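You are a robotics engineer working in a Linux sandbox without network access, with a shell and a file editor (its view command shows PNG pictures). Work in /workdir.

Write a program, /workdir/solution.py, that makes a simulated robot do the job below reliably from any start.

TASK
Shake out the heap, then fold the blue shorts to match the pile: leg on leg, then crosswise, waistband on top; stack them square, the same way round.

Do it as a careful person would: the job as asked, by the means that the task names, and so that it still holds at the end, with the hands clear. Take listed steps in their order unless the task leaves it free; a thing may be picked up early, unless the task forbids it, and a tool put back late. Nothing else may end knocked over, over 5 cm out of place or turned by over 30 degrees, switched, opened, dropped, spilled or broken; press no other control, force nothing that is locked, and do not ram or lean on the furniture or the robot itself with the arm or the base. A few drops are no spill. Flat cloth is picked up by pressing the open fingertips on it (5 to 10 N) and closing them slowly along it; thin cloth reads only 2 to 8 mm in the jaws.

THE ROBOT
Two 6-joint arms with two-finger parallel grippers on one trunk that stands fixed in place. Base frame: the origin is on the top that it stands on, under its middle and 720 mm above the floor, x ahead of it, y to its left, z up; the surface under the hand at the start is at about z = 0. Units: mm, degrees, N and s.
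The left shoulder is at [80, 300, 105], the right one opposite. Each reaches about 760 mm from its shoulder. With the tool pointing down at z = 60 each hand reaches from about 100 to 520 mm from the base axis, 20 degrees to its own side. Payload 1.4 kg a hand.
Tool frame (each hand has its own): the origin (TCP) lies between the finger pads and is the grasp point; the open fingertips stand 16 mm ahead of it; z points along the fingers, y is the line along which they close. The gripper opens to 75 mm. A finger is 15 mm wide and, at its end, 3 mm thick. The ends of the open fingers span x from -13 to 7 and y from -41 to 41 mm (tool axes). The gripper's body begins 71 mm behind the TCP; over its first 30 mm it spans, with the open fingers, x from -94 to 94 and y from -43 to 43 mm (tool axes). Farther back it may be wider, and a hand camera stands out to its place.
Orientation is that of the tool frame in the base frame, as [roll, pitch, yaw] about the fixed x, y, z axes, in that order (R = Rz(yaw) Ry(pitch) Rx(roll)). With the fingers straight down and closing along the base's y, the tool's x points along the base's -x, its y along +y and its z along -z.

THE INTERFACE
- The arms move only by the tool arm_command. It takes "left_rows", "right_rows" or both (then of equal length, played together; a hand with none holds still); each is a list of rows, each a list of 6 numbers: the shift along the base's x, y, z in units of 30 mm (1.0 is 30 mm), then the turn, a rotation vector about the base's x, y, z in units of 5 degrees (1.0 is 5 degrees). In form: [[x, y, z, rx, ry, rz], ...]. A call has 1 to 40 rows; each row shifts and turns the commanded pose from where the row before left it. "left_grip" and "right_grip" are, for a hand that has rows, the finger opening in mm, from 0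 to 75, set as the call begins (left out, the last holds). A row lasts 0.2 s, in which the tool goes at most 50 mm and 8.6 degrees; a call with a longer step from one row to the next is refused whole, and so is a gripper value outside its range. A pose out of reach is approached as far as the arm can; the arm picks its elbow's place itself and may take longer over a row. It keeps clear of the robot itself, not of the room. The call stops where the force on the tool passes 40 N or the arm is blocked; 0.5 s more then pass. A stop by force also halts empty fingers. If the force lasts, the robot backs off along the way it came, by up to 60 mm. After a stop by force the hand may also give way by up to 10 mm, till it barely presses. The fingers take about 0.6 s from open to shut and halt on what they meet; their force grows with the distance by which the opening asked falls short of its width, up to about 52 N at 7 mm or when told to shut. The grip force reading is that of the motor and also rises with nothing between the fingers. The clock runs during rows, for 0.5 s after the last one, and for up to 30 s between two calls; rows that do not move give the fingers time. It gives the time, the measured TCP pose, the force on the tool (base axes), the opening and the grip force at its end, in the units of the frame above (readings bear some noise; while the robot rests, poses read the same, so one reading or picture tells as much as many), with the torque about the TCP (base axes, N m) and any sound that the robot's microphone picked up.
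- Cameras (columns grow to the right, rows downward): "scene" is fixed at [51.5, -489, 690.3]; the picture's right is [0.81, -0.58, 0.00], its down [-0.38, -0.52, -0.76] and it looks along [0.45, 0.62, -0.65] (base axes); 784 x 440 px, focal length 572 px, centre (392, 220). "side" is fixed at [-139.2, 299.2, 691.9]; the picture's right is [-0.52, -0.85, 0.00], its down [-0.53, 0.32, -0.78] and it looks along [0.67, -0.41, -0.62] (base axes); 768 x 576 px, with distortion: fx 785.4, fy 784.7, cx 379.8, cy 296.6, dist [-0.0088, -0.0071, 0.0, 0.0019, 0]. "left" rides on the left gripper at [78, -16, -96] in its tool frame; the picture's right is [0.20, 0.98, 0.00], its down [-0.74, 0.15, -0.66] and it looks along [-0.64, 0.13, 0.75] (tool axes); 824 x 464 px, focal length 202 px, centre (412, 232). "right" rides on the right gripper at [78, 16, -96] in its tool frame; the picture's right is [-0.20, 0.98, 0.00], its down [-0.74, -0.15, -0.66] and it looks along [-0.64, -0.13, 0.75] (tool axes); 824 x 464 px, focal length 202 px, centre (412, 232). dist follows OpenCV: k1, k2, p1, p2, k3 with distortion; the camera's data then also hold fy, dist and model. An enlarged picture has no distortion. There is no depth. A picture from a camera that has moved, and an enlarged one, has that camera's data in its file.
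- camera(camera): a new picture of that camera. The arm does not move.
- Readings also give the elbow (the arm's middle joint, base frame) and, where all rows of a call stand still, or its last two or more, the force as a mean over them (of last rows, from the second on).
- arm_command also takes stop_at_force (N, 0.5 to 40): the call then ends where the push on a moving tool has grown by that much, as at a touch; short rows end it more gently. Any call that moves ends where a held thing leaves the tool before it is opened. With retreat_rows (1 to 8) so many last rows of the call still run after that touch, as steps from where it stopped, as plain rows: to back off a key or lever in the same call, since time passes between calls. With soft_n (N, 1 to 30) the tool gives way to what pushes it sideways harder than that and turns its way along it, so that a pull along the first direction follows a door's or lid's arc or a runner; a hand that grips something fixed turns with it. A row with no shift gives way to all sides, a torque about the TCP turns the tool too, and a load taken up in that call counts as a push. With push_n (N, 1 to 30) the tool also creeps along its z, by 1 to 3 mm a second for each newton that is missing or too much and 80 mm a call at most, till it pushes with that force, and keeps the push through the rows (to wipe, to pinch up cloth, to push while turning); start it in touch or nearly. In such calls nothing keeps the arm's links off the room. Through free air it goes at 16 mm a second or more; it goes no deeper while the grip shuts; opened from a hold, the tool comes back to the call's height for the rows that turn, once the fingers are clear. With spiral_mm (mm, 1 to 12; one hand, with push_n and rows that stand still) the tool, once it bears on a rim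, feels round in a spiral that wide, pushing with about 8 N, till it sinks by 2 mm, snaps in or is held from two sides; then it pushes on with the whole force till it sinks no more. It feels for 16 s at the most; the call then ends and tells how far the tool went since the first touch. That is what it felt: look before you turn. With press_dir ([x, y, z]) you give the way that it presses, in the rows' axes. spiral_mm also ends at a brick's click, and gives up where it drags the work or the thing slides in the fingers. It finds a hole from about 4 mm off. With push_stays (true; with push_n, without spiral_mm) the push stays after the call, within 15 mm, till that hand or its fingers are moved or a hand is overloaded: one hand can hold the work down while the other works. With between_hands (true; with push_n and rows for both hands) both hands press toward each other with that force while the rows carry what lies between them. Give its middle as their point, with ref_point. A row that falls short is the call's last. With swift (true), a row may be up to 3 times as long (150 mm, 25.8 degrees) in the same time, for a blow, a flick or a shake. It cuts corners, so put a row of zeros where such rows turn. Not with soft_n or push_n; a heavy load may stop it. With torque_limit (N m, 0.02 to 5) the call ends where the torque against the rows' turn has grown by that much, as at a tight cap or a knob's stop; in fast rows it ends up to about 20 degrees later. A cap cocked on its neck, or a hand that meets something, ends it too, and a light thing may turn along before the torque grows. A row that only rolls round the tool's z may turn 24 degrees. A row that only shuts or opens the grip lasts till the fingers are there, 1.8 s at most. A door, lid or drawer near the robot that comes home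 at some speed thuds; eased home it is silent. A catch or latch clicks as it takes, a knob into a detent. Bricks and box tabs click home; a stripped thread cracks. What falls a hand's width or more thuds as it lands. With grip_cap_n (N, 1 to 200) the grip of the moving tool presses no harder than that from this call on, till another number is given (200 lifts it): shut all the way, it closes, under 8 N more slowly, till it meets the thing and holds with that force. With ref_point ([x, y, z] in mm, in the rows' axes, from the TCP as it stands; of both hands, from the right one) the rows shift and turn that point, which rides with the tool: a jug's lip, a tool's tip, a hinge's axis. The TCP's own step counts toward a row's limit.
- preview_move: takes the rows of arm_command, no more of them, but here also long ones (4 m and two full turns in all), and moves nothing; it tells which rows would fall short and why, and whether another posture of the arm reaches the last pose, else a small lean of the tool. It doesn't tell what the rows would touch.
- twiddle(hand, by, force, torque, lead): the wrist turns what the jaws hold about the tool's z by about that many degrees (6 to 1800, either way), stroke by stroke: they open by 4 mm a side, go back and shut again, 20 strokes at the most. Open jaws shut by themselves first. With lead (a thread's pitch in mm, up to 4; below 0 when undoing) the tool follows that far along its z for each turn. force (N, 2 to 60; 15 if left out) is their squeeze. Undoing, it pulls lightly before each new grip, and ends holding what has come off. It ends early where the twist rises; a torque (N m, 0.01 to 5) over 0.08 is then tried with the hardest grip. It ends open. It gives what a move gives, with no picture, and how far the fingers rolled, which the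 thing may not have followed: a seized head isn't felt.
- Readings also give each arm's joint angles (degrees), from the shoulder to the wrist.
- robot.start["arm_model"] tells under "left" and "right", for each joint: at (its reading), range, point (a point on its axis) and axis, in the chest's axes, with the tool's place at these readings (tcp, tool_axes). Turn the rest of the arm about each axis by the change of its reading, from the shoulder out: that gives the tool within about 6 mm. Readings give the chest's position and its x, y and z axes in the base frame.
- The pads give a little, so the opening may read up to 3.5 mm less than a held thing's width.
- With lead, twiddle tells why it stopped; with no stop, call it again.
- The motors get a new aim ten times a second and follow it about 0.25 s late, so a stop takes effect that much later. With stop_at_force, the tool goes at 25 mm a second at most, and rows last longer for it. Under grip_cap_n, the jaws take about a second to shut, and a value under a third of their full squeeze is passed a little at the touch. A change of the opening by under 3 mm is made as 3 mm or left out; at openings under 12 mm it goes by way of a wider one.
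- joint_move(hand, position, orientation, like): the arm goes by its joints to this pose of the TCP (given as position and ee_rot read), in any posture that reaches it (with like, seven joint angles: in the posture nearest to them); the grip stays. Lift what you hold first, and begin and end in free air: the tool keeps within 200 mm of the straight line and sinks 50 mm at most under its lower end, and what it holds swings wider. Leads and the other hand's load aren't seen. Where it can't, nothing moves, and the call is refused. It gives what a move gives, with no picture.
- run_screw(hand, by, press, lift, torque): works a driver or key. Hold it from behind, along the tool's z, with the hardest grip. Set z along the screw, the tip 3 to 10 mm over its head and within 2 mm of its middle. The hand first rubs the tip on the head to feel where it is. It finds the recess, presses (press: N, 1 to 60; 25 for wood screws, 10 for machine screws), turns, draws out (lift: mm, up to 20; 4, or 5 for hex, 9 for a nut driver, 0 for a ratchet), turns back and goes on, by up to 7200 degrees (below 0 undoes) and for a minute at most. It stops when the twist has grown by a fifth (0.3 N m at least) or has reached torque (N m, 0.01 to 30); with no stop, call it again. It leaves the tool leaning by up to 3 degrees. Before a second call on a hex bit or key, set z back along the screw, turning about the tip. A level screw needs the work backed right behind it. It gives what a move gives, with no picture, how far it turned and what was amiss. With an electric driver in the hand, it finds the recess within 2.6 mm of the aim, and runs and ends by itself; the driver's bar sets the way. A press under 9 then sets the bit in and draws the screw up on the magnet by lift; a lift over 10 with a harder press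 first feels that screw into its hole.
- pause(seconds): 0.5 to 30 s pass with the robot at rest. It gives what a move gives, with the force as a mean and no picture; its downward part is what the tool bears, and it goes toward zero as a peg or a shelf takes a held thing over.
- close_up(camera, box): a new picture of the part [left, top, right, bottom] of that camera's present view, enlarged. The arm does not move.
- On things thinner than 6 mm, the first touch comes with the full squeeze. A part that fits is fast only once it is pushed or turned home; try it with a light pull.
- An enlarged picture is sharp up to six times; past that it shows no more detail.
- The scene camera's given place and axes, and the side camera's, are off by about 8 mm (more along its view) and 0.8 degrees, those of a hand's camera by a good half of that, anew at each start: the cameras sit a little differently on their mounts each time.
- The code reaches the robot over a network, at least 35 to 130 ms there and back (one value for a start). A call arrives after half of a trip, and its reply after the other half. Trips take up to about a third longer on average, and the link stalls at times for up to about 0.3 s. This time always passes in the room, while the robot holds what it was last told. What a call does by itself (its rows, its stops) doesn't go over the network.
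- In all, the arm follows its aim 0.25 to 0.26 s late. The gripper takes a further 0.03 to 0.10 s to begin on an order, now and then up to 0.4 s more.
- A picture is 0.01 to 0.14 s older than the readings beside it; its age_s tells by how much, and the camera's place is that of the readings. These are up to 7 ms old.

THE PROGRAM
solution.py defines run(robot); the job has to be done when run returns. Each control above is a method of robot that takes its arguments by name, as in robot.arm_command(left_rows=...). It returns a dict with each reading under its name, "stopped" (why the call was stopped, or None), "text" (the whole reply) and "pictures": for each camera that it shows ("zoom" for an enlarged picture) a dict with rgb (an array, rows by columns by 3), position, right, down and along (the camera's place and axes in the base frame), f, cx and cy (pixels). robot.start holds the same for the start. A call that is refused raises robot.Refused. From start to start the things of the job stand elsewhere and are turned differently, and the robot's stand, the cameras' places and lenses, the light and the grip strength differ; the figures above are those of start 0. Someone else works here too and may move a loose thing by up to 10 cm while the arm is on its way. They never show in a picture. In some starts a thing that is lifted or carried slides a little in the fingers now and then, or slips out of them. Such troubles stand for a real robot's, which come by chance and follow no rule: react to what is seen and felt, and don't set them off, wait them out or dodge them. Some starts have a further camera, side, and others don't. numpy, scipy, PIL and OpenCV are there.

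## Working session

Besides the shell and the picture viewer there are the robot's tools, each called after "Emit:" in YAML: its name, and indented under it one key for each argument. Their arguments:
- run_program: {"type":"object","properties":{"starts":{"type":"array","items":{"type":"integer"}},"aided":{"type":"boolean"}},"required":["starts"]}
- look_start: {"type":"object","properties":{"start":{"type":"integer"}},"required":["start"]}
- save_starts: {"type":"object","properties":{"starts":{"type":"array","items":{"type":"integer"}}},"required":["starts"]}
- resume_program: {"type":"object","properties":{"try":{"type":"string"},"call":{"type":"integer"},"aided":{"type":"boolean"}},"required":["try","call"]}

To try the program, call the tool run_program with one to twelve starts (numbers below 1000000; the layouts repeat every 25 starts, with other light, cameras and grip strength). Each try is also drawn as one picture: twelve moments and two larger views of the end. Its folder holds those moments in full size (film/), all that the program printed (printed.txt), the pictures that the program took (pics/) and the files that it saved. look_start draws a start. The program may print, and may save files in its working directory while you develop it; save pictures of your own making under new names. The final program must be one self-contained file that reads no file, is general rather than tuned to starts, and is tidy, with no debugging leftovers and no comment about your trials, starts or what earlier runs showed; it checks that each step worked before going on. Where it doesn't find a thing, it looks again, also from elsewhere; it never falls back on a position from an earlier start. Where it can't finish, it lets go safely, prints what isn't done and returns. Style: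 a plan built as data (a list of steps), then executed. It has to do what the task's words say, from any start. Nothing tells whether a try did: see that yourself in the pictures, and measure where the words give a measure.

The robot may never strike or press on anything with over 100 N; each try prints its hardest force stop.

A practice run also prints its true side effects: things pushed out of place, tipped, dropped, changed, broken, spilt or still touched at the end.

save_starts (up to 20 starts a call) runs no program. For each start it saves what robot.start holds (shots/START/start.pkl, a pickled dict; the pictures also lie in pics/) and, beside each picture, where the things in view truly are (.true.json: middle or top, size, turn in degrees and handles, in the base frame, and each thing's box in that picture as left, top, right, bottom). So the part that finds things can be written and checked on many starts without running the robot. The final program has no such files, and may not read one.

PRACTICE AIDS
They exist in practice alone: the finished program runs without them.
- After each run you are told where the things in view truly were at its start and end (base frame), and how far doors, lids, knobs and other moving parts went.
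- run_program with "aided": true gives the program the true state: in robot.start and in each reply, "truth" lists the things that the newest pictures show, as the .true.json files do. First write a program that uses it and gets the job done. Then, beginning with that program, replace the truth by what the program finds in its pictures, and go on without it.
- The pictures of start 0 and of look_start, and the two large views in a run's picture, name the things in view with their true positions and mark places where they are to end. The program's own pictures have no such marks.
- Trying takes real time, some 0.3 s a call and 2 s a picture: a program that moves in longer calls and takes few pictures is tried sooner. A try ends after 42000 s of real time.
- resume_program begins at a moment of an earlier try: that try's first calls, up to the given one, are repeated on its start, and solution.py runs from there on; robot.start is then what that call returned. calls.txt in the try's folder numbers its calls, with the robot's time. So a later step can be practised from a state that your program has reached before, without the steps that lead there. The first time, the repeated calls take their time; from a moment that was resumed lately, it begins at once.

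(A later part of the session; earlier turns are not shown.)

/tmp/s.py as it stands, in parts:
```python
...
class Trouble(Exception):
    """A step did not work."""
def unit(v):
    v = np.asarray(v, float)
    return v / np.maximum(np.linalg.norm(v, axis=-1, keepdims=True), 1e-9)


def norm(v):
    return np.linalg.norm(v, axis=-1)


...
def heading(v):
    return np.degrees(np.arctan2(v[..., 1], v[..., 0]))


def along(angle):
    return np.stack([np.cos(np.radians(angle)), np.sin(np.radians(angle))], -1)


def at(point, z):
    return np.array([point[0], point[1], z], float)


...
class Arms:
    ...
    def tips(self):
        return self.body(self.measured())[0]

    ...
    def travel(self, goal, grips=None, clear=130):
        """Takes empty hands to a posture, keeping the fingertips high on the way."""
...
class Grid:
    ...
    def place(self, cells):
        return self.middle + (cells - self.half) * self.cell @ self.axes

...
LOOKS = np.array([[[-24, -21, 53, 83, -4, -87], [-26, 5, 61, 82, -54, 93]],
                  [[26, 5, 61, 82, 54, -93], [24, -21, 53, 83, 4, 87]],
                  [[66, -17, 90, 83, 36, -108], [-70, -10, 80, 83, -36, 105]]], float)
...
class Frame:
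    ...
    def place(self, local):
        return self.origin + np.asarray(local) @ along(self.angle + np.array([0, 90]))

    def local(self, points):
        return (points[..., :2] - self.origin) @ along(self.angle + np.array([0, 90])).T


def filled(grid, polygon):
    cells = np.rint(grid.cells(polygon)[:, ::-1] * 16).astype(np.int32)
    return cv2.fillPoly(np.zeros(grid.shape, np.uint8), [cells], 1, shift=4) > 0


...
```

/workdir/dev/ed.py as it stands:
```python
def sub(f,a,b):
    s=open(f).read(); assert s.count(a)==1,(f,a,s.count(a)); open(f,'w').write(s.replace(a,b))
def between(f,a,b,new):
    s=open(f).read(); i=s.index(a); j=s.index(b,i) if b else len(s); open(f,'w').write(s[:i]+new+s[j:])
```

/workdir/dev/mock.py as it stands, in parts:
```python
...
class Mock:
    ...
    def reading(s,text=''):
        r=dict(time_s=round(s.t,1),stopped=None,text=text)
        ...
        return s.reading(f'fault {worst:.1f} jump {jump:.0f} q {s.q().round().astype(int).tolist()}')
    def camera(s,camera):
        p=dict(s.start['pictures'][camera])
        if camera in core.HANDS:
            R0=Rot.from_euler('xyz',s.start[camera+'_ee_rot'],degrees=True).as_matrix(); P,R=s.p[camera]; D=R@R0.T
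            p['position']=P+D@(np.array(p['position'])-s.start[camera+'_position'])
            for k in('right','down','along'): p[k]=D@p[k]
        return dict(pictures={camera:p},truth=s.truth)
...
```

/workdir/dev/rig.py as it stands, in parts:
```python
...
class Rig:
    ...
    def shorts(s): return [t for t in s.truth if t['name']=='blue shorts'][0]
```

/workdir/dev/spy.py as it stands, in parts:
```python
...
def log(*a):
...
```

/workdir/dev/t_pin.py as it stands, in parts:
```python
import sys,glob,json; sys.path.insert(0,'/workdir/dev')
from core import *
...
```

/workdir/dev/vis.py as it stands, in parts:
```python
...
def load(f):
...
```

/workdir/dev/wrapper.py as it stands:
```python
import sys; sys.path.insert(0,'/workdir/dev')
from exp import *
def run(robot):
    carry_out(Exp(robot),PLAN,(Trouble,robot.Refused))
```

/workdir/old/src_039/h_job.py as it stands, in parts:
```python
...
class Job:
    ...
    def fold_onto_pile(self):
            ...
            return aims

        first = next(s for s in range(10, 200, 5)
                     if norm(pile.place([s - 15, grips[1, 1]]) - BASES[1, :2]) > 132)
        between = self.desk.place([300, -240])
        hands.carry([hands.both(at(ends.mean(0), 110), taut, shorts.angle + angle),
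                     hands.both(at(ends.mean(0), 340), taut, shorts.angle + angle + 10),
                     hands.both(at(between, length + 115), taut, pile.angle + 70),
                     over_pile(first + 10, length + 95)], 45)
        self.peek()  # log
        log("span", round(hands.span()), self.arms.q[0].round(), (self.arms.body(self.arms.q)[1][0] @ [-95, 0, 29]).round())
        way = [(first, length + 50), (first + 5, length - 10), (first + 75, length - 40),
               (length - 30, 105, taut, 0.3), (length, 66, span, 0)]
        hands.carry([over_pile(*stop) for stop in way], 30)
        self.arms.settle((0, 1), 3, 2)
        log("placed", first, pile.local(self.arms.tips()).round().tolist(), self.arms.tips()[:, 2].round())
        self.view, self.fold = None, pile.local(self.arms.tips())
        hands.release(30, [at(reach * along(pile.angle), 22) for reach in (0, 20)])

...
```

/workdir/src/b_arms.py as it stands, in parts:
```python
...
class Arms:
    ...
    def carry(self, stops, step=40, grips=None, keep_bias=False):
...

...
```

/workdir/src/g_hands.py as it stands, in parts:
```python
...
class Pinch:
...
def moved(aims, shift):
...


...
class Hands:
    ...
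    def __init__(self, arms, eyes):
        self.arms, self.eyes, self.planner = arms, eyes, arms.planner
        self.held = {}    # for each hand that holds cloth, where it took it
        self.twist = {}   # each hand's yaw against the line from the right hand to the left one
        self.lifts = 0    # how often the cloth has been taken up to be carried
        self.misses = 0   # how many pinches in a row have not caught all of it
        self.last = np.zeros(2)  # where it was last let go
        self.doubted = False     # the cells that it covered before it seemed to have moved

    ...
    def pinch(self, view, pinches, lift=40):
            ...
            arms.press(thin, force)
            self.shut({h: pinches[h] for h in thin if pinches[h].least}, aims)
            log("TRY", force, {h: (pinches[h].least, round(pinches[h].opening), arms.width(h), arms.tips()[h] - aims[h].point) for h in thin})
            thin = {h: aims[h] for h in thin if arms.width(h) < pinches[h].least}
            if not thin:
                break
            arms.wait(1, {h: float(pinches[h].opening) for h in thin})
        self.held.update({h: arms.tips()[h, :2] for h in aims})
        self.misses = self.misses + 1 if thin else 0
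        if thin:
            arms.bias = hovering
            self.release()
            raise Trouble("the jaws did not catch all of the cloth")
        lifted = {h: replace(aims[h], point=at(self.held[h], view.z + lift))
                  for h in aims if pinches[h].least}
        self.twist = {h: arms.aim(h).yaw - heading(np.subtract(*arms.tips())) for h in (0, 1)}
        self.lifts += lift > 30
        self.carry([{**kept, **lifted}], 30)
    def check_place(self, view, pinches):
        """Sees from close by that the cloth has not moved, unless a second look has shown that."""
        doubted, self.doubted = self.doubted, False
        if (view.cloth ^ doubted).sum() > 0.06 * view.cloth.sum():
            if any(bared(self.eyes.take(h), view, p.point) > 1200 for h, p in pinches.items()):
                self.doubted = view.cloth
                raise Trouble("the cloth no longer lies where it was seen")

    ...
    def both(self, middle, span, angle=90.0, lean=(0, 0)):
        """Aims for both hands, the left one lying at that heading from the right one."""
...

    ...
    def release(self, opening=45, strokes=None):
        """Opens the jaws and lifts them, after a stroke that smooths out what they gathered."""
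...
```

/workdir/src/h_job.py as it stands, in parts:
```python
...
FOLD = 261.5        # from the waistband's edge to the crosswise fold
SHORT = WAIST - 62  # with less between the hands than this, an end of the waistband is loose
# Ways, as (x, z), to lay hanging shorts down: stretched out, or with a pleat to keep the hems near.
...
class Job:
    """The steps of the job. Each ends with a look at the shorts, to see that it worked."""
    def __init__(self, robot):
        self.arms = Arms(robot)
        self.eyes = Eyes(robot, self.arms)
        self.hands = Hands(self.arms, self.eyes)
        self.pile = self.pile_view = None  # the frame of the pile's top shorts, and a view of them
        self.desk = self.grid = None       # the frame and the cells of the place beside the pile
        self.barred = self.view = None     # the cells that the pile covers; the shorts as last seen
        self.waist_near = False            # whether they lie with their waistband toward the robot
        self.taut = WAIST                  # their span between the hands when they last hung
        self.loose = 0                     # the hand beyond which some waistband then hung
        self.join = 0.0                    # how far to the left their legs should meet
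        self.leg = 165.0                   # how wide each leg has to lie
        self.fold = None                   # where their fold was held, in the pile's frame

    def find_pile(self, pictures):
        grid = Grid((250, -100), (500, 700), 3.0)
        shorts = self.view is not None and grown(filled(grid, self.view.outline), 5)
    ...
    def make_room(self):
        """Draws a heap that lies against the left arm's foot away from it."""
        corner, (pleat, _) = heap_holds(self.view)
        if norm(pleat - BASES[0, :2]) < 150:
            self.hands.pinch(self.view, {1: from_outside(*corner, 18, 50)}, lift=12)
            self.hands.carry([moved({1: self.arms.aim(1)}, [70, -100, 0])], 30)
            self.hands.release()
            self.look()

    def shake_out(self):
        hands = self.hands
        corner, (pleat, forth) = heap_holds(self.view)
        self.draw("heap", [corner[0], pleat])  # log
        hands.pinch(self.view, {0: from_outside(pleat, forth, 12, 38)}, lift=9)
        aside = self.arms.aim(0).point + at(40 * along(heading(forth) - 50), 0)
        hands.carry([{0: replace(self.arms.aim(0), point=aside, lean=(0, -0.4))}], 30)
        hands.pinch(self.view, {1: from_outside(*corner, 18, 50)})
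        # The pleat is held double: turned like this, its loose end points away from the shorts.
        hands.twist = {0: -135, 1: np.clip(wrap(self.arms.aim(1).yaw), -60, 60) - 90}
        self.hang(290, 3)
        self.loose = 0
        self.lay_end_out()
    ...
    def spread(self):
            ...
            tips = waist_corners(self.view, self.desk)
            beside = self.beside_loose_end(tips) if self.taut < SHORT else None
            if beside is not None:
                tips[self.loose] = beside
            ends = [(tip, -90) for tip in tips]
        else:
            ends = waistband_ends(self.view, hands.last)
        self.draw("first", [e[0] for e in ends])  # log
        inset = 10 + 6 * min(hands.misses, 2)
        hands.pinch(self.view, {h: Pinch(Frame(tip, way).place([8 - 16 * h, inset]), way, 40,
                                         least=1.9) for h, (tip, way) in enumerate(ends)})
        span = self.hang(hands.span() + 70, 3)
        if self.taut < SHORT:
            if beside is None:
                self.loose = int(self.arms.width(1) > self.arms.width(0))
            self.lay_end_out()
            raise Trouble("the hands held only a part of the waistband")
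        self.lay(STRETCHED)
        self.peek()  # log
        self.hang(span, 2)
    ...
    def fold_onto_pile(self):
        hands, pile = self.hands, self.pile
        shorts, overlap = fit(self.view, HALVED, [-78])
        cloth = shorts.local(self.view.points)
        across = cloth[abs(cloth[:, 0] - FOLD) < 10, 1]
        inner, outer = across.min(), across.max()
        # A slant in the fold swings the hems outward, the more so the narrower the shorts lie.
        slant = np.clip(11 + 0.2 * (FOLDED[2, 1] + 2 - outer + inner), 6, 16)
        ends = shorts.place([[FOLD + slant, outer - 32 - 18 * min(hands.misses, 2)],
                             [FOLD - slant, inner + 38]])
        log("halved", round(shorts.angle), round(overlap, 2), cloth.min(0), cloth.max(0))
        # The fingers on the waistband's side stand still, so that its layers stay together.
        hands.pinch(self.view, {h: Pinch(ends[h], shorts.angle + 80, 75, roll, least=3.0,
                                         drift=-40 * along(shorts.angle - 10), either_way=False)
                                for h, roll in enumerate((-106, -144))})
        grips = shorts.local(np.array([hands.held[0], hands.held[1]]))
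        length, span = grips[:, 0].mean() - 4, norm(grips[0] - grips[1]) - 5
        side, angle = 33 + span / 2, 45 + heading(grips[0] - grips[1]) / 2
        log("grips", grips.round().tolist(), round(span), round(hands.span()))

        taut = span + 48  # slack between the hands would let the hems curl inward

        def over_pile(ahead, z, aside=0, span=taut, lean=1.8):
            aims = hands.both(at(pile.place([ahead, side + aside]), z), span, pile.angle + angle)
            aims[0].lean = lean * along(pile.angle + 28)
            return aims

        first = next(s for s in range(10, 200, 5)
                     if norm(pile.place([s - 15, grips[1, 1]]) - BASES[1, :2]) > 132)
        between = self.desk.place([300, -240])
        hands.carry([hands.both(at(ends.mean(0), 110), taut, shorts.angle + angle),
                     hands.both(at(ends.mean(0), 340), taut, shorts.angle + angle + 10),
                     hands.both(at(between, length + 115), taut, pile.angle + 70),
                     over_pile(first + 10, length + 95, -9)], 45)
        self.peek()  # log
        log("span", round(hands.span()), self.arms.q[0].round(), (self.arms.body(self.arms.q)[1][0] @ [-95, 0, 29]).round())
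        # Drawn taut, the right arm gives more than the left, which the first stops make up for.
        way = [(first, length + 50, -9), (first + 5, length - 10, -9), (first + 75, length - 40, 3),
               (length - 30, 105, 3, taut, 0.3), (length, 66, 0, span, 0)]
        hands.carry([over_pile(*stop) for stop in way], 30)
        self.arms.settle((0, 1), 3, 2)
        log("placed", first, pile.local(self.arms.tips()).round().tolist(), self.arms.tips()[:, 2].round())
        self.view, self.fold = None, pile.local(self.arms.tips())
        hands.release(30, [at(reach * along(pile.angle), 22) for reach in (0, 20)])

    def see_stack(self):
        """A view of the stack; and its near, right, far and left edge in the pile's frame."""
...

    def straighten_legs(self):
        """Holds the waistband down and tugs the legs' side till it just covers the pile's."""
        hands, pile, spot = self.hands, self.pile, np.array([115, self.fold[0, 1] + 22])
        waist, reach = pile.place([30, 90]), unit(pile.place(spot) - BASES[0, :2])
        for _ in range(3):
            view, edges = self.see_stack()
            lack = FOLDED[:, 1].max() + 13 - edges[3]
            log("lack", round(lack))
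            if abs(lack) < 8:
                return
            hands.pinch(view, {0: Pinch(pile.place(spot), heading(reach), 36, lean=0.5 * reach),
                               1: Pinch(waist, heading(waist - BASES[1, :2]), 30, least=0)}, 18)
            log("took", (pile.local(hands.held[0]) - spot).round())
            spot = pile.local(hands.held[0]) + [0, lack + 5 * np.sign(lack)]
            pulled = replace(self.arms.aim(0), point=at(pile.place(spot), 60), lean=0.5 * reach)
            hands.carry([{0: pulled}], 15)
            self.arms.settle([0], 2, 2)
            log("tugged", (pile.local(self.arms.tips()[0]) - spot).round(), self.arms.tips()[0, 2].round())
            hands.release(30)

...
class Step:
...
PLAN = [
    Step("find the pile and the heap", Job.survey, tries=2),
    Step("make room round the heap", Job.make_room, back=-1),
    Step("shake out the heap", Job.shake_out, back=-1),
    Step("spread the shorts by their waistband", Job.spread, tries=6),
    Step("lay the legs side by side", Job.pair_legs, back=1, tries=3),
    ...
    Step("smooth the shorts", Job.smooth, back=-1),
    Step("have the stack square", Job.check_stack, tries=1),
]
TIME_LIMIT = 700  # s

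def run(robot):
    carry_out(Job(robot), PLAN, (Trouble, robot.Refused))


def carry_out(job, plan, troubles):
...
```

```bash
cd /workdir; cat > /tmp/e2.py <<'EOF'
import sys; sys.path.insert(0,'/workdir/dev')
from ed import *
f='src/g_hands.py'
sub(f,'''        self.misses = 0   # how many pinches in a row have not caught all of it
''','''        self.misses = [0, 0]     # how many pinches in a row each hand has missed, two at the most
''')
sub(f,'''        self.misses = self.misses + 1 if thin else 0
''','''        self.misses = [min(n + (h in thin), 2) if thin else 0 for h, n in enumerate(self.misses)]
''')
f='src/h_job.py'
sub(f,'''        inset = 10 + 6 * min(hands.misses, 2)
        hands.pinch(self.view, {h: Pinch(Frame(tip, way).place([8 - 16 * h, inset]), way, 40,
                                         least=1.9) for h, (tip, way) in enumerate(ends)})
''','''        hands.pinch(self.view, {
            h: Pinch(Frame(tip, way).place([8 - 16 * h, 10 + 6 * hands.misses[h]]), way, 40,
                     least=1.9) for h, (tip, way) in enumerate(ends)})
''')
sub(f,'''outer - 32 - 18 * min(hands.misses, 2)],
                             [FOLD - slant, inner + 38]])''','''outer - 32 - 16 * hands.misses[0]],
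                             [FOLD - slant, inner + 38]])''')
between(f,'''        hands.pinch(self.view, {h: Pinch(ends[h], shorts.angle + 80''','''        first = next(''','''        hands.pinch(self.view, {
            h: Pinch(ends[h], shorts.angle + 80, 75, roll, drift=-40 * along(shorts.angle - 10),
                     least=least, either_way=False)
            for h, (roll, least) in enumerate([(-106, 4.5 - 0.5 * hands.misses[0]), (-144, 3.5)])})
        grips = shorts.local(np.array([hands.held[0], hands.held[1]]))
        length, span = grips[:, 0].mean() - 4, norm(grips[0] - grips[1]) - 5
        side, angle = 124 + grips[:, 1].mean() - (inner + outer) / 2, 87.8
        log("grips", grips.round().tolist(), round(span), round(hands.span()))
        log("across", round(inner), round(outer), round(slant), round(side))
        taut = span + 48  # slack between the hands would let the hems curl inward

        def over_pile(ahead, z, span=taut, lean=1.8):
            aims = hands.both(at(pile.place([ahead, side]), z), span, pile.angle + angle)
            aims[0].lean = lean * along(pile.angle + 28)
            return aims

''')
sub(f,"over_pile(first + 10, length + 95, -9)], 45)","over_pile(first + 10, length + 95)], 45)")
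sub(f,'''        # Drawn taut, the right arm gives more than the left, which the first stops make up for.
        way = [(first, length + 50, -9), (first + 5, length - 10, -9), (first + 75, length - 40, 3),
               (length - 30, 105, 3, taut, 0.3), (length, 66, 0, span, 0)]
''','''        way = [(first, length + 50), (first + 5, length - 10), (first + 75, length - 40),
               (length - 30, 105, taut, 0.3), (length, 66, span, 0)]
''')
between(f,'''        hands, pile, spot = self.hands''','''            log("took"''','''        hands, pile, spot = self.hands, self.pile, np.array([115, 245])
        waist, reach = pile.place([30, 90]), unit(pile.place(spot) - BASES[0, :2])
        for _ in range(2):
            view, off = self.see_stack()
            lack = 8 - off[3]
            log("lack", round(lack))
            if not 12 < abs(lack) < 40:
                return
            hands.pinch(view, {0: Pinch(pile.place(spot), heading(reach), 36, lean=0.5 * reach),
                               1: Pinch(waist, heading(waist - BASES[1, :2]), 30, least=0)}, 18)
''')
EOF
python3 /tmp/e2.py; grep -n "def see_stack" -A48 src/h_job.py; cat dev/tg.py; cat dev/exp.py
```

```text
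290:    def see_stack(self):
291-        """A view of the stack; and its near, right, far and left edge in the pile's frame."""
292-        grid = Grid(self.pile.place(MIDDLE), 230, 2.0, self.pile.angle)
293-        view = View(grid, self.eyes.look(LOOKS[1]) + self.eyes.look(LOOKS[2], [1]), 50)
294-        cloth = self.pile.local(view.points)
295-        self.note(view.pictures)  # log
296-        return view, np.r_[cloth.min(0), cloth.max(0)]
297-
298-    def straighten_legs(self):
299-        """Holds the waistband down and tugs the legs' side till it just covers the pile's."""
300-        hands, pile, spot = self.hands, self.pile, np.array([115, 245])
301-        waist, reach = pile.place([30, 90]), unit(pile.place(spot) - BASES[0, :2])
302-        for _ in range(2):
303-            view, off = self.see_stack()
304-            lack = 8 - off[3]
305-            log("lack", round(lack))
306-            if not 12 < abs(lack) < 40:
307-                return
308-            hands.pinch(view, {0: Pinch(pile.place(spot), heading(reach), 36, lean=0.5 * reach),
309-                               1: Pinch(waist, heading(waist - BASES[1, :2]), 30, least=0)}, 18)
310-            log("took", (pile.local(hands.held[0]) - spot).round())
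311-            spot = pile.local(hands.held[0]) + [0, lack + 5 * np.sign(lack)]
312-            pulled = replace(self.arms.aim(0), point=at(pile.place(spot), 60), lean=0.5 * reach)
313-            hands.carry([{0: pulled}], 15)
314-            self.arms.settle([0], 2, 2)
315-            log("tugged", (pile.local(self.arms.tips()[0]) - spot).round(), self.arms.tips()[0, 2].round())
316-            hands.release(30)
317-
318-    def smooth(self):
319-        """Pats down what is left standing up: the waistband's end, and both ends of the fold."""
320-        for place in ([22, self.fold[0, 1] - 65], *(self.fold + [8, 0])):
321-            self.hands.pat(self.pile.place(place), 50)
322-
323-    def check_stack(self):
324-        edges = self.see_stack()[1]
325-        off = edges - np.r_[FOLDED.min(0), FOLDED.max(0)]
326-        log("edges", edges.round(), off.round())
327-        if abs(off).max() > 25:
328-            raise Trouble(f"an edge of the shorts lies {abs(off).max():.0f} mm from the pile's")
329-
330-
331-# ---------------------------------------------------------------------------- the plan
332-
333-@dataclass
334-class Step:
335-    name: str
336-    action: object
337-    back: int = 0   # how far to go back if it fails twice, or after taking the cloth up
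338-    tries: int = 4
import sys,glob,re,ast,numpy as np
for run in sys.argv[1:]:
  for d in sorted(glob.glob(f'runs/{run}_*')):
    try: L=open(d+'/log.txt').read().split('\n')
    except: continue
    out=[]
    on=False
    for l in L:
        if l.startswith('placed'): on=True; m=re.search(r'\[\[.*?\]\]',l); out=['P'+str([int(v[1]) for v in ast.literal_eval(m[0])])]
        if not on: continue
        if l.startswith('end'):
            a=ast.literal_eval(re.search(r'end (\[\[.*?\]\])',l)[1]); q=np.array(ast.literal_eval(re.search(r'quad (\[\[.*?\]\])',l)[1]))
            out.append(f"n{a[4][1]} y[{q[:,1].min()},{q[:,1].max()}] x[{q[:,0].min()},{q[:,0].max()}]")
        if l.startswith('lack'): out.append('L'+l.split()[1])
        if l.startswith('TRY'): m=re.search(r'\(1.5, 36, ([\d.]+)',l); out.append('w'+(m[1] if m else '?'))
    print(d.split('/')[1].replace('_start',' '),' '.join(out))
from core import *
from spy import *
def show(g,rgb): return np.ascontiguousarray(rgb[::-1,::-1,::-1])
def px(g,p): return (2*g.half-g.cells(p))[...,::-1].round().astype(np.int32)
class Exp(Job):
    def __init__(s,robot): s.r=Spy(robot); s.k=0; super().__init__(s.r)
    def draw(s,name,pts=(),polys=(),v=None):
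        v=v or s.view; g=v.grid; A=[p.sample(g.raised(v.z)) for p in v.pictures]; w=np.array([ok*(1+(p.sort(g.raised(v.z))!=0))/(300+norm(g.points-p.place[:2])) for p,(c,ok) in zip(v.pictures,A)])
        im=show(g,np.choose(w.argmax(0)[...,None],[c for c,ok in A])*(w.max(0)>0)[...,None])
        for P in polys: cv2.polylines(im,[px(g,np.array(P))],True,(0,255,255),1)
        for p in pts: cv2.circle(im,tuple(int(c) for c in px(g,p)),2,(0,0,255),-1)
        if 'blue shorts' in s.r.truth:
            for i,p in enumerate(s.oc()): cv2.putText(im,'0123n'[i],tuple(int(c) for c in px(g,p)+[-3,4]),0,.35,(255,255,255),1)
        cv2.putText(im,f'{start_no()} {name} #{s.r.n}',(3,16),0,.55,(0,255,255),2); cv2.imwrite(f'v{s.k:02d}_{name}.jpg',im); s.k+=1
        pickle.dump((s.r.n,g.middle,g.half*g.cell,v.z,[(p.place,p.axes) for p in v.pictures]),open(f'v{s.k-1:02d}_{name}.pkl','wb'))
    def peek(s): s.r.camera(camera='scene')
    def oc(s): t=s.r.truth['blue shorts']; return np.array(t['own_corners']+[t['neck']])
    def note(s,pics):
        g=Grid(s.pile.place([136,145]),(204,216),1.2,s.pile.angle); v=View(g,[s.eyes.enlarged(pics[-1],g.raised(50)[::20,::20].reshape(-1,3))],48)
        if 'folded shorts' not in s.r.truth: return s.draw('end',v=v)
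        t=s.r.truth['folded shorts']; F=Frame(np.array(t['centre'][:2]),t['yaw']-90); F=Frame(F.place(-MIDDLE),F.angle); s.draw('end',[],[F.place(MIDDLE+np.array([[1,1],[1,-1],[-1,-1],[-1,1]])*[139,158.5])],v)
        log('end',np.c_[F.local(s.oc()),s.oc()[:,2]].round().astype(int).tolist(),'quad',F.local(np.array(s.r.truth['blue shorts']['corners'])).round().astype(int).tolist(),s.r.truth['blue shorts']['top_z'],'pile',F.local(s.pile.place(MIDDLE)).round()-MIDDLE,round(s.pile.angle-F.angle),t['centre'][:2])
    def resume(s,run,start):
        from data import Run
        R=Run(run,start); R.survey(); e=s.eyes; e.errors=R.errors(); e.marks=R.marks; s.arms.planner.body=Body(R.q(0),e.errors[:,:6]); s.arms.q=LOOKS[0].copy(); s.arms.sent=LOOKS[0].copy()
        e.survey=lambda:[m.picture for m in R.marks]; see=s.see; s.see=lambda p:0; s.survey(); s.see=see
        P=[e.take(h) for h in(0,1)]; true_up([Landmarks(p) for p in P],e.marks); s.see(P)
```

```bash
cd /workdir; cat > /tmp/e3.py <<'EOF'
import sys; sys.path.insert(0,'/workdir/dev')
from ed import *
f='src/h_job.py'
sub(f,'''        """A view of the stack; and its near, right, far and left edge in the pile's frame."""''','''        """A view of the stack; and how far its near, right, far and left edge have moved."""''')
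sub(f,'''        return view, np.r_[cloth.min(0), cloth.max(0)]
''','''        return view, np.r_[cloth.min(0), cloth.max(0)] - PILE_SEEN
''')
sub(f,'''SHORT = WAIST - 62  #''','''PILE_SEEN = np.array([-2, -6, 273, 286])  # the pile's edges as they show at the stack's height
SHORT = WAIST - 62  #''')
sub(f,"lack = 8 - off[3]","lack = 13 - off[3]")
sub(f,"[0, lack + 5 * np.sign(lack)]","[0, 20 * np.sign(lack)]")
between(f,'''        edges = self.see_stack()[1]''','''

# ------------------------------''','''        off = self.see_stack()[1]
        log("edges", off.round())
        if abs(off).max() > 25:
            raise Trouble(f"an edge of the shorts lies {abs(off).max():.0f} mm from the pile's")
''')
EOF
python3 /tmp/e3.py; ls runs | awk -F'_start' '{if($2%25==13||$2%25==22)print}' | tr '\n' ' '; ls shots | head -30 | tr '\n' ' '; ls shots/13/pics shots/22/pics; python3 - <<'EOF'
import json,glob
for s in range(25):
    T={}
    for f in glob.glob(f'/workdir/shots/{s}/pics/*.true.json'):
        for t in json.load(open(f))['things']: T[t['name']]=t
    p=T.get('folded shorts'); b=T.get('blue shorts')
    print(s,p and (p['centre'][:2],p['yaw']), b and b.get('centre',b.get('middle')))
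EOF
```

```text
004_start13 004_start22 029_start22 029_start47 029_start72 033_start263 033_start272 034_start288 035_start313 035_start338 036_start363 036_start388 037_start338 0 1 10 11 12 13 14 15 16 17 18 19 2 20 21 22 23 24 25 26 27 28 29 3 30 31 32 33 34 35 shots/13/pics:
000_left.json
000_left.png
000_left.true.json
000_right.json
000_right.png
000_right.true.json
000_scene.json
000_scene.png
000_scene.true.json
000_side.json
000_side.png
000_side.true.json

shots/22/pics:
000_left.json
000_left.png
000_left.true.json
000_right.json
000_right.png
000_right.true.json
000_scene.json
000_scene.png
000_scene.true.json
000_side.json
000_side.png
000_side.true.json
0 ([457.0, -297.0], 91.0) [412.0, 127.0, 34.0]
1 ([348.0, -238.0], 90.0) [326.0, 227.0, 34.0]
2 ([376.0, -281.0], 88.0) [334.0, 230.0, 34.0]
3 ([411.0, -306.0], 84.0) [431.0, 189.0, 34.0]
4 ([453.0, -360.0], 86.0) [409.0, 94.0, 34.0]
5 ([423.0, -274.0], 90.0) [441.0, 187.0, 34.0]
6 ([459.0, -355.0], 94.0) [399.0, 113.0, 34.0]
7 ([338.0, -361.0], 94.0) [342.0, 94.0, 34.0]
8 ([462.0, -360.0], 93.0) [417.0, 89.0, 34.0]
9 ([469.0, -296.0], 88.0) [402.0, 141.0, 34.0]
10 ([469.0, -293.0], 90.0) [437.0, 148.0, 34.0]
11 ([407.0, -270.0], 91.0) [462.0, 167.0, 34.0]
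12 ([465.0, -340.0], 91.0) [421.0, 96.0, 34.0]
13 ([522.0, -87.0], 136.0) [255.0, 246.0, 34.0]
14 ([365.0, -311.0], 89.0) [396.0, 134.0, 34.0]
15 ([354.0, -340.0], 89.0) [388.0, 185.0, 34.0]
16 ([413.0, -255.0], 92.0) [384.0, 216.0, 34.0]
17 ([408.0, -246.0], 85.0) [395.0, 225.0, 34.0]
18 ([368.0, -271.0], 91.0) [425.0, 208.0, 34.0]
19 ([358.0, -343.0], 84.0) [337.0, 128.0, 34.0]
20 ([414.0, -249.0], 87.0) [472.0, 200.0, 34.0]
21 ([319.0, -271.0], 89.0) [369.0, 210.0, 34.0]
22 None [293.0, -215.0, 34.0]
23 ([459.0, -283.0], 87.0) [423.0, 211.0, 34.0]
24 ([403.0, -286.0], 87.0) [443.0, 165.0, 34.0]
```

```bash
cd /workdir; python3 - <<'EOF'
import cv2,numpy as np,glob
ims=[]
for s in (13,22):
    a=cv2.imread(f'shots/{s}/pics/000_scene.png'); b=cv2.imread(f'shots/{s}/pics/000_side.png')
    a=cv2.resize(a,(784,440)); b=cv2.resize(b,(587,440)) if b is not None else np.zeros((440,587,3),np.uint8)
    ims.append(np.hstack([a,b]))
cv2.imwrite('view/a.jpg',np.vstack(ims))
EOF
ls runs/029_start22 runs/034_start288 runs/036_start388 runs/037_start338| head -70; for d in runs/036_start363 runs/036_start388 runs/037_start338 runs/035_start313; do echo $d; head -12 $d/printed.txt | cut -c1-150; done
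```

```text
runs/029_start22:
calls.pkl
calls.txt
film.png
log.txt
printed.txt
solution.py

runs/034_start288:
calls.pkl
calls.txt
film.png
log.txt
printed.txt
solution.py
v00_heap.jpg
v00_heap.pkl
v01_heap.jpg
v01_heap.pkl
v02_first.jpg
v02_first.pkl
v03_first.jpg
v03_first.pkl
v04_first.jpg
v04_first.pkl
v05_first.jpg
v05_first.pkl

runs/036_start388:
calls.pkl
calls.txt
errs.pkl
film
film.png
log.txt
pics
printed.txt
solution.py
v00_heap.jpg
v00_heap.pkl
v01_first.jpg
v01_first.pkl
v02_first.jpg
v02_first.pkl
v03_first.jpg
v03_first.pkl
v04_first.jpg
v04_first.pkl

runs/037_start338:
calls.pkl
calls.txt
film
film.png
log.txt
pics
printed.txt
solution.py
v00_heap.jpg
v00_heap.pkl
v01_first.jpg
v01_first.pkl
v02_first.jpg
v02_first.pkl
v03_first.jpg
v03_first.pkl
v04_first.jpg
v04_first.pkl
v05_first.jpg
v05_first.pkl
runs/036_start363
Could not spread the shorts by their waistband: the cloth is out of reach.
Could not spread the shorts by their waistband: the cloth is out of reach.
Could not spread the shorts by their waistband: the cloth is out of reach.
Could not spread the shorts by their waistband: the cloth is out of reach.
Not done: spread the shorts by their waistband; lay the legs side by side; fold leg on leg; see where the pile is; fold crosswise onto the pile; draw 
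runs/036_start388
Could not spread the shorts by their waistband: the cloth is out of reach.
Could not spread the shorts by their waistband: the cloth is out of reach.
Could not spread the shorts by their waistband: the cloth is out of reach.
Could not spread the shorts by their waistband: the cloth is out of reach.
Not done: spread the shorts by their waistband; lay the legs side by side; fold leg on leg; see where the pile is; fold crosswise onto the pile; draw 
runs/037_start338
Could not spread the shorts by their waistband: the hands held only a part of the waistband.
Could not spread the shorts by their waistband: the hands held only a part of the waistband.
Could not spread the shorts by their waistband: the hands held only a part of the waistband.
Could not spread the shorts by their waistband: the hands held only a part of the waistband.
Could not spread the shorts by their waistband: the hands held only a part of the waistband.
Could not spread the shorts by their waistband: the hands held only a part of the waistband.
Not done: spread the shorts by their waistband; lay the legs side by side; fold leg on leg; see where the pile is; fold crosswise onto the pile; lay t
runs/035_start313
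Could not shake out the heap: the jaws did not catch all of the cloth.
Could not shake out the heap: the jaws did not catch all of the cloth.
Could not spread the shorts by their waistband: the cloth is out of reach.
Could not spread the shorts by their waistband: the cloth is out of reach.
Could not spread the shorts by their waistband: the cloth is out of reach.
Could not spread the shorts by their waistband: the cloth is out of reach.
Not done: spread the shorts by their waistband; lay the legs side by side; fold leg on leg; see where the pile is; fold crosswise onto the pile; have 
```

View /workdir/view/a.jpg

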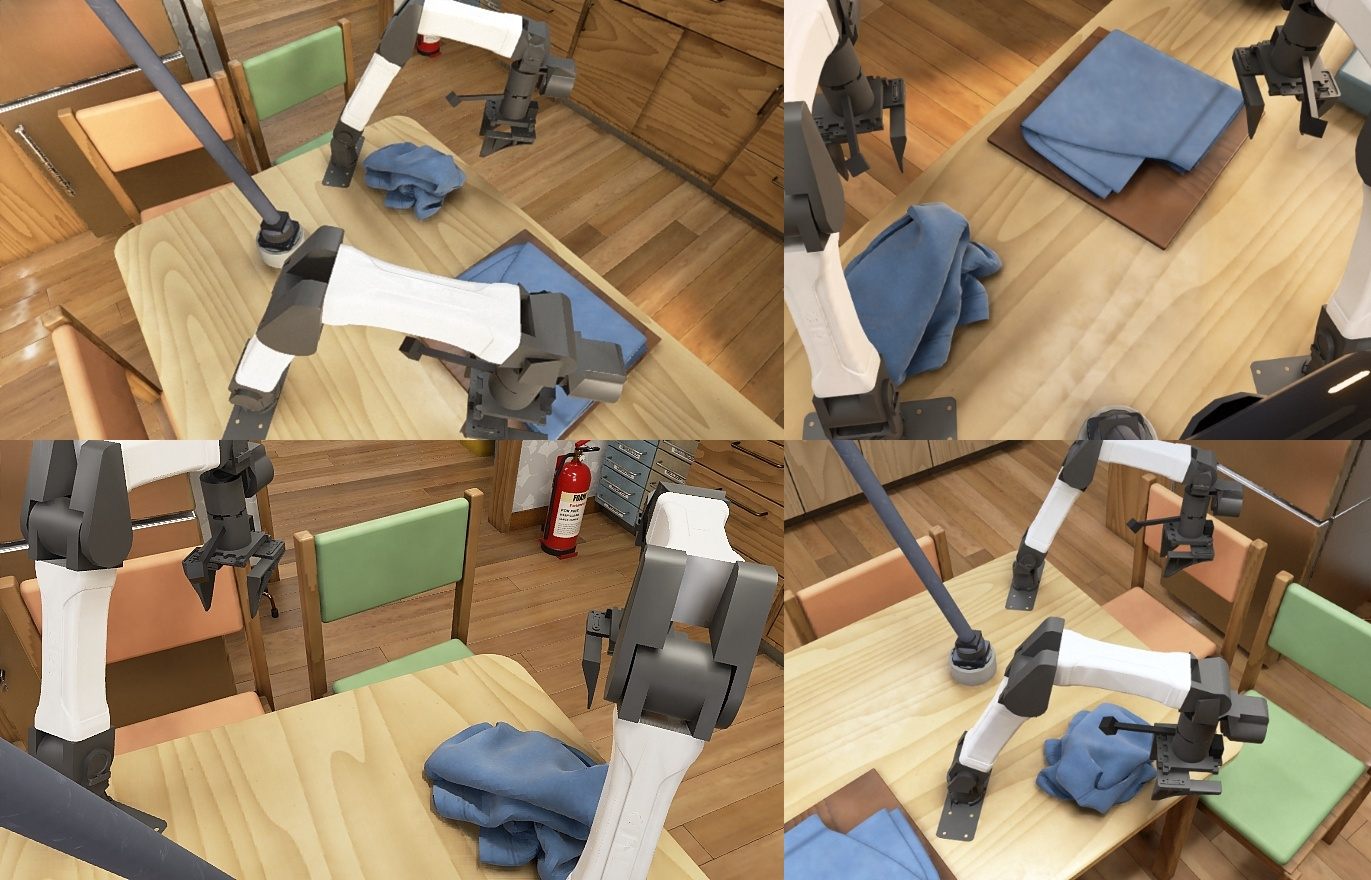

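```bash
cd /workdir; cat > /tmp/e4.py <<'EOF'
import sys; sys.path.insert(0,'/workdir/dev')
from ed import *
f='src/h_job.py'
sub(f,'''        self.fold = None                   # where their fold was held, in the pile's frame
''','''        self.fold = None                   # where their fold was held, in the pile's frame
        self.off = None                    # how far they stood out over the pile when last seen
        self.retaken = False               # whether they have been taken off the pile again
''')
between(f,'''    def check_stack(self):''','''

# ------------------------------''','''    def inspect(self):
        """Measures the stack; takes the shorts up again, once, if they lie clearly askew."""
        view, off = self.see_stack()
        self.off = abs(off).max()
        log("edges", off.round())
        if self.off > 29 and not self.retaken:
            self.hands.pinch(view, {1: Pinch(self.pile.place([30, 95]), self.pile.angle, 50)})
            self.view, self.retaken = view, True
            self.hands.carry([moved({1: self.arms.aim(1)}, [80, 80, 400])])
            raise Trouble("they lie askew")

    def check_stack(self):
        if self.off > 25:
            raise Trouble(f"an edge of the shorts lies {self.off:.0f} mm from the pile's")
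''')
sub(f,'''    Step("have the stack square"''','''    Step("leave the shorts on the pile", Job.inspect, back=7),
    Step("have the stack square"''')
sub(f,'Job.spread, tries=6)','Job.spread, tries=8)')
sub(f,'TIME_LIMIT = 700','TIME_LIMIT = 1000')
EOF
python3 /tmp/e4.py; cat dev/spy.py | head -60; cat dev/mock2.py; cat dev/build.py
```

```text
import time,pickle,os,numpy as np,builtins
np.set_printoptions(suppress=True,precision=1,linewidth=200)
def log(*a):
    with open('log.txt','a') as f: builtins.print(*a,file=f)
def start_no():
    try: return int(os.getcwd().split('start')[-1].split('_')[0])
    except ValueError: return int(os.environ.get('START',0))
class Spy:
    """logs every call; keeps the newest truth"""
    def __init__(s,robot):
        s.r=robot; s.start=robot.start; s.Refused=robot.Refused; s.n=0; s.t0=time.time(); s.truth={}; s.keep(robot.start); s.c0=time.process_time(); s.rec=open('calls.pkl','wb'); s.dump('start',{},robot.start)
    def dump(s,name,kw,r): pickle.dump((s.n,name,kw,{k:v for k,v in r.items() if k!='pictures'}),s.rec); s.rec.flush()
    def keep(s,r):
        for t in r.get('truth') or []:
            if not(t['name']=='folded shorts' and t['centre'][2]<25): s.truth[t['name']]=t
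    def __getattr__(s,name):
        def call(**kw):
            cpu=time.process_time()-s.c0
            r=getattr(s.r,name)(**kw); s.n+=1; s.keep(r); s.dump(name,kw,r)
            head=f"#{s.n} t={r.get('time_s')} real={time.time()-s.t0:.0f} cpu={cpu:.2f}"
            if name in('camera','close_up'):
                log(head,name,*kw.values(),*[(np.array(t['own_corners']+[t['neck']]).astype(int).tolist(),t['lies_open'],t['top_z']) for t in r.get('truth') or [] if t['name']=='blue shorts' and 'neck' in t])
            else:
                extra=[l for l in r['text'].split('\n') if l and not l.startswith(('time_s','left_','right_','chest','left joints','right joints'))]
                log(head,len(kw.get('left_rows',[])),{k:v for k,v in kw.items() if 'rows' not in k} or '',*[f"{h[0].upper()}{np.array(r[h+'_position']).round()} F{np.array(r[h+'_wrist_force']).round()} w{r[h+'_grip_width']}/{r[h+'_gripper_force']:.0f}" for h in('left','right')],'n%s'%np.int32(s.truth.get('blue shorts',{}).get('neck',[])),'STOP '+str(r['stopped']) if r['stopped'] else '',*extra)
            s.c0=time.process_time()
            return r
        return call
# kinematic dry run with drawn cloth
import sys,os; sys.path.insert(0,'/workdir/dev'); sys.path.insert(0,'/workdir')
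from mock import *; import exp,core; from core import *; from data import saved
os.environ['START']=sys.argv[1]; os.makedirs('/tmp/mock',exist_ok=True); os.chdir('/tmp/mock'); open('log.txt','w')
m=Mock(int(sys.argv[1])%25)
class Fake:
    def __init__(s,P): s.P=np.array(P,float); s.place=np.zeros(3); s.axes=np.eye(3)
    def sort(s,pts): return 2*filled(s.g,s.P).astype(np.float32)-1
    def lines(s,pts): return np.zeros(pts.shape[:2])+.1
def fake(e,P): f=Fake(P); f.g=e.grid; return View(e.grid,[f])
def stackview(j): f=Fake(j.pile.place(FOLDED)); f.g=Grid(j.pile.place(MIDDLE),230,2.); return View(f.g,[f],50)
def survey(s):
    t=s.r.truth['folded shorts']; s.pile=Frame(Frame(np.array(t['centre'][:2]),t['yaw']-90).place([-136,-145]),t['yaw']-90); c=s.pile.place([136,145])
    s.arms.planner.bumps[2:]=[(c,180,45)]; s.desk=Frame(np.array([0,np.clip(c[1]+410,-40,175)]),0); s.grid=Grid(s.desk.place([400,0]),(340,360),2.); s.arms.travel(LOOKS[0])
    oc=s.oc(); F=Frame(oc[3][:2],heading(oc[2]-oc[3])); s.view=fake(s,F.place([[-50,0],[150,20],[150,-200],[-80,-200]]))
    core.heap_holds=lambda v:((F.place([-13,2])+SH,along(F.angle+111)),(F.place([69,23])+SH,along(F.angle+68)))
SH=np.zeros(2)
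def look(s):
    if int(sys.argv[1])%25==13 and not SH.any(): SH[:]=70,-100; return s.arms.travel(LOOKS[0],{0:75,1:75})
    z1=s.arms.tips()[1,2]; t=s.arms.tips()[:,:2]; s.arms.travel(LOOKS[0],{0:75,1:75}); f=Frame(t.mean(0),heading(t[0]-t[1])-90); T=s.r.truth['blue shorts']
    pair=s.arms.q is not None and z1>200
    if pair: f=s.f
    s.f=f; G=6 if pair else 22
    if abs(f.angle)<5:
        T['own_corners']=[list(p)+[0] for p in f.place([[300,-250],[300,250],[0,180],[0,-180]])]; T['neck']=list(f.origin)+[0]; L=300
        s.view=fake(s,f.place([[-10,-175],[L,-250],[L,-G],[L-100,0],[L,G],[L,250],[-10,175]]))
    else: s.view=fake(s,Frame(t[0]+[20,25],-80).place(HALVED))
exp.Exp.survey=survey; exp.Exp.look=look; exp.Exp.draw=lambda *a:0; core.bared=lambda *a:0; [setattr(t,'action',a) for t,a in((PLAN[0],survey),(PLAN[-1],lambda j:j.arms.travel(LOOKS[1])))]; _e=iter([280,298]); exp.Exp.see_stack=lambda j:(j.arms.travel(LOOKS[1]),j.arms.travel(np.array([LOOKS[1][0],LOOKS[2][1]])),(stackview(j),np.r_[0,0,0,next(_e)]))[2]; core.waistband=lambda v:np.ones(len(v.outline),bool); exp.waistband_ends=lambda v,n:[(p,-90) for p in waist_corners(v,Frame(np.zeros(2),0))]; exp.Exp.end=lambda s:s.view
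def resume(s,run,start):
    survey(s); s.view=saved(run,start,os.environ.get('VIEW','half'))[0]; s.grid=s.view.grid
exp.Exp.resume=resume
_span=Hands.span; Hands.span=lambda s:min(_span(s),365)
import solution; solution.run(m)
import glob,re,sys
src=''.join(open(f).read().rstrip('\n')+'\n\n\n' for f in sorted(glob.glob('/workdir/src/*.py')))
out=[l for l in src.rstrip('\n').split('\n') if not(re.match(r'\s*log\(',l) or l.rstrip().endswith('# log'))]
for i,l in enumerate(out):
    if len(l)>100: print('long',i+1,len(l),l.strip()[:50])
s='\n'.join(out)+'\n'; compile(s,'solution.py','exec'); open(sys.argv[1] if len(sys.argv)>1 else '/workdir/solution.py','w').write(s); print(len(out),'lines')
```

```bash
cd /workdir; cat > /tmp/e5.py <<'EOF'
import sys; sys.path.insert(0,'/workdir/dev')
from ed import *
f='src/h_job.py'
sub(f,'Job.inspect, back=7)','Job.inspect, back=7, tries=2)')
sub(f,'''        self.view, self.fold = None, pile.local(self.arms.tips())
        hands.release(30, [at(reach * along(pile.angle), 22) for reach in (0, 20)])
''','''        self.fold = pile.local(self.arms.tips())
        hands.release(30, [at(reach * along(pile.angle), 22) for reach in (0, 20)])
        self.view = None
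''')
sub(f,'''    carry_out(Job(robot), PLAN, (Trouble, robot.Refused))''','''    # An outline that lacks the part that is sought in it gives a ValueError or an IndexError.
    carry_out(Job(robot), PLAN, (Trouble, robot.Refused, ValueError, IndexError))''')
f='src/g_hands.py'
sub(f,'''        self.doubted = False     # the cells that it covered before it seemed to have moved''','''        self.doubted = None      # its outline before it seemed to have moved''')
sub(f,'''        doubted, self.doubted = self.doubted, False
        if (view.cloth ^ doubted).sum() > 0.06 * view.cloth.sum():
''','''        before = self.doubted is not None and filled(view.grid, self.doubted)
        self.doubted = None
        if (view.cloth ^ before).sum() > 0.07 * view.cloth.sum():
''')
sub(f,"self.doubted = view.cloth","self.doubted = view.outline")
sub('dev/mock.py',"    def camera(s,camera):","""    def joint_move(s,hand,position,orientation,like):
        s.p[hand]=(np.array(position),Rot.from_euler('xyz',orientation,degrees=True).as_matrix()); return s.reading('jm')
    def camera(s,camera):""")
sub('dev/mock2.py',"_e=iter([280,298])","_e=iter([-6,12,40 if os.environ.get('REDO') else 5,-6,12,5])")
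sub('dev/mock2.py',",(PLAN[-1],lambda j:j.arms.travel(LOOKS[1])))",",)")
sub('dev/mock2.py',"if abs(f.angle)<5:","if s.retaken and not hasattr(s,'_r'): s._r=1; f=s.f=Frame(s.desk.place([190,0]),0)\n    if abs(f.angle)<5:")
EOF
python3 /tmp/e5.py; cp dev/wrapper.py solution.py; sh dev/mk.sh 0 7 2>&1 | tail; grep -a "placed\|across\|grips\|lack\|edges" /tmp/mock/log.txt; REDO=1 sh dev/mk.sh 1 4 2>&1 | tail -20;  grep -a "placed\|across\|grips\|lack\|edges" /tmp/mock/log.txt; python3 dev/build.py /tmp/s.py
```

```text
pinch 1972.9 [[-12.0, 68.0, 40.0, 85.0, 39.0, -74.0], [39.0, 32.0, 97.0, 8.0, -11.0, -15.0]] {0: (array([475.,  57.,   0.]), -80, 67), 1: (array([468.,  54.,   0.]), 10, 58)}
TROUBLE spread the shorts by their waistband the cloth is out of reach
pinch 1972.9 [[-12.0, 68.0, 40.0, 85.0, 39.0, -74.0], [39.0, 32.0, 97.0, 8.0, -11.0, -15.0]] {0: (array([475.,  57.,   0.]), -80, 67), 1: (array([468.,  54.,   0.]), 10, 58)}
TROUBLE spread the shorts by their waistband the cloth is out of reach
pinch 1972.9 [[-12.0, 68.0, 40.0, 85.0, 39.0, -74.0], [39.0, 32.0, 97.0, 8.0, -11.0, -15.0]] {0: (array([475.,  57.,   0.]), -80, 67), 1: (array([468.,  54.,   0.]), 10, 58)}
TROUBLE spread the shorts by their waistband the cloth is out of reach
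pinch 1972.9 [[-12.0, 68.0, 40.0, 85.0, 39.0, -74.0], [39.0, 32.0, 97.0, 8.0, -11.0, -15.0]] {0: (array([475.,  57.,   0.]), -80, 67), 1: (array([468.,  54.,   0.]), 10, 58)}
TROUBLE spread the shorts by their waistband the cloth is out of reach
pinch 1972.9 [[-12.0, 68.0, 40.0, 85.0, 39.0, -74.0], [39.0, 32.0, 97.0, 8.0, -11.0, -15.0]] {0: (array([475.,  57.,   0.]), -80, 67), 1: (array([468.,  54.,   0.]), 10, 58)}
TROUBLE spread the shorts by their waistband the cloth is out of reach
pinch 14.6 [[-38.0, 43.0, 71.0, 44.0, -14.0, -31.0], [62.0, 11.0, 121.0, 27.0, 28.0, 51.0]] {0: (array([475.,   1.,   0.]), 0, -4), 1: (array([276., -12.,   0.]), 0, 5)}
TROUBLE fold crosswise onto the pile the jaws did not catch all of the cloth
pinch 5657.6 [[-30.0, 78.0, 29.0, 5.0, 11.0, -3.0], [22.0, 34.0, 95.0, 9.0, 3.0, 8.0]] {0: (array([ 695., -114.,    0.]), -3, -34), 1: (array([562., -98.,   0.]), -3, 13)}
TROUBLE fold crosswise onto the pile the cloth is out of reach
pinch 2247.6 [[-11.0, 46.0, 80.0, 45.0, 36.0, -115.0], [28.0, 68.0, 30.0, 72.0, -21.0, 84.0]] {0: (array([512.,  61.,   0.]), 100, 101), 1: (array([504.,  58.,   0.]), 10, -54)}
TROUBLE spread the shorts by their waistband the cloth is out of reach
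pinch 2247.6 [[-11.0, 46.0, 80.0, 45.0, 36.0, -115.0], [28.0, 68.0, 30.0, 72.0, -21.0, 84.0]] {0: (array([512.,  61.,   0.]), 100, 101), 1: (array([504.,  58.,   0.]), 10, -54)}
TROUBLE spread the shorts by their waistband the cloth is out of reach
pinch 2247.6 [[-11.0, 46.0, 80.0, 45.0, 36.0, -115.0], [28.0, 68.0, 30.0, 72.0, -21.0, 84.0]] {0: (array([512.,  61.,   0.]), 100, 101), 1: (array([504.,  58.,   0.]), 10, -54)}
TROUBLE spread the shorts by their waistband the cloth is out of reach
pinch 2247.6 [[-11.0, 46.0, 80.0, 45.0, 36.0, -115.0], [28.0, 68.0, 30.0, 72.0, -21.0, 84.0]] {0: (array([512.,  61.,   0.]), 100, 101), 1: (array([504.,  58.,   0.]), 10, -54)}
TROUBLE spread the shorts by their waistband the cloth is out of reach
pinch 2247.6 [[-11.0, 46.0, 80.0, 45.0, 36.0, -115.0], [28.0, 68.0, 30.0, 72.0, -21.0, 84.0]] {0: (array([512.,  61.,   0.]), 100, 101), 1: (array([504.,  58.,   0.]), 10, -54)}
TROUBLE spread the shorts by their waistband the cloth is out of reach
pinch 2247.6 [[-11.0, 46.0, 80.0, 45.0, 36.0, -115.0], [28.0, 68.0, 30.0, 72.0, -21.0, 84.0]] {0: (array([512.,  61.,   0.]), 100, 101), 1: (array([504.,  58.,   0.]), 10, -54)}
TROUBLE spread the shorts by their waistband the cloth is out of reach
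pinch 2247.6 [[-11.0, 46.0, 80.0, 45.0, 36.0, -115.0], [28.0, 68.0, 30.0, 72.0, -21.0, 84.0]] {0: (array([512.,  61.,   0.]), 100, 101), 1: (array([504.,  58.,   0.]), 10, -54)}
TROUBLE spread the shorts by their waistband the cloth is out of reach
pinch 2247.6 [[-11.0, 46.0, 80.0, 45.0, 36.0, -115.0], [28.0, 68.0, 30.0, 72.0, -21.0, 84.0]] {0: (array([512.,  61.,   0.]), 100, 101), 1: (array([504.,  58.,   0.]), 10, -54)}
TROUBLE spread the shorts by their waistband the cloth is out of reach
1445 lines
```

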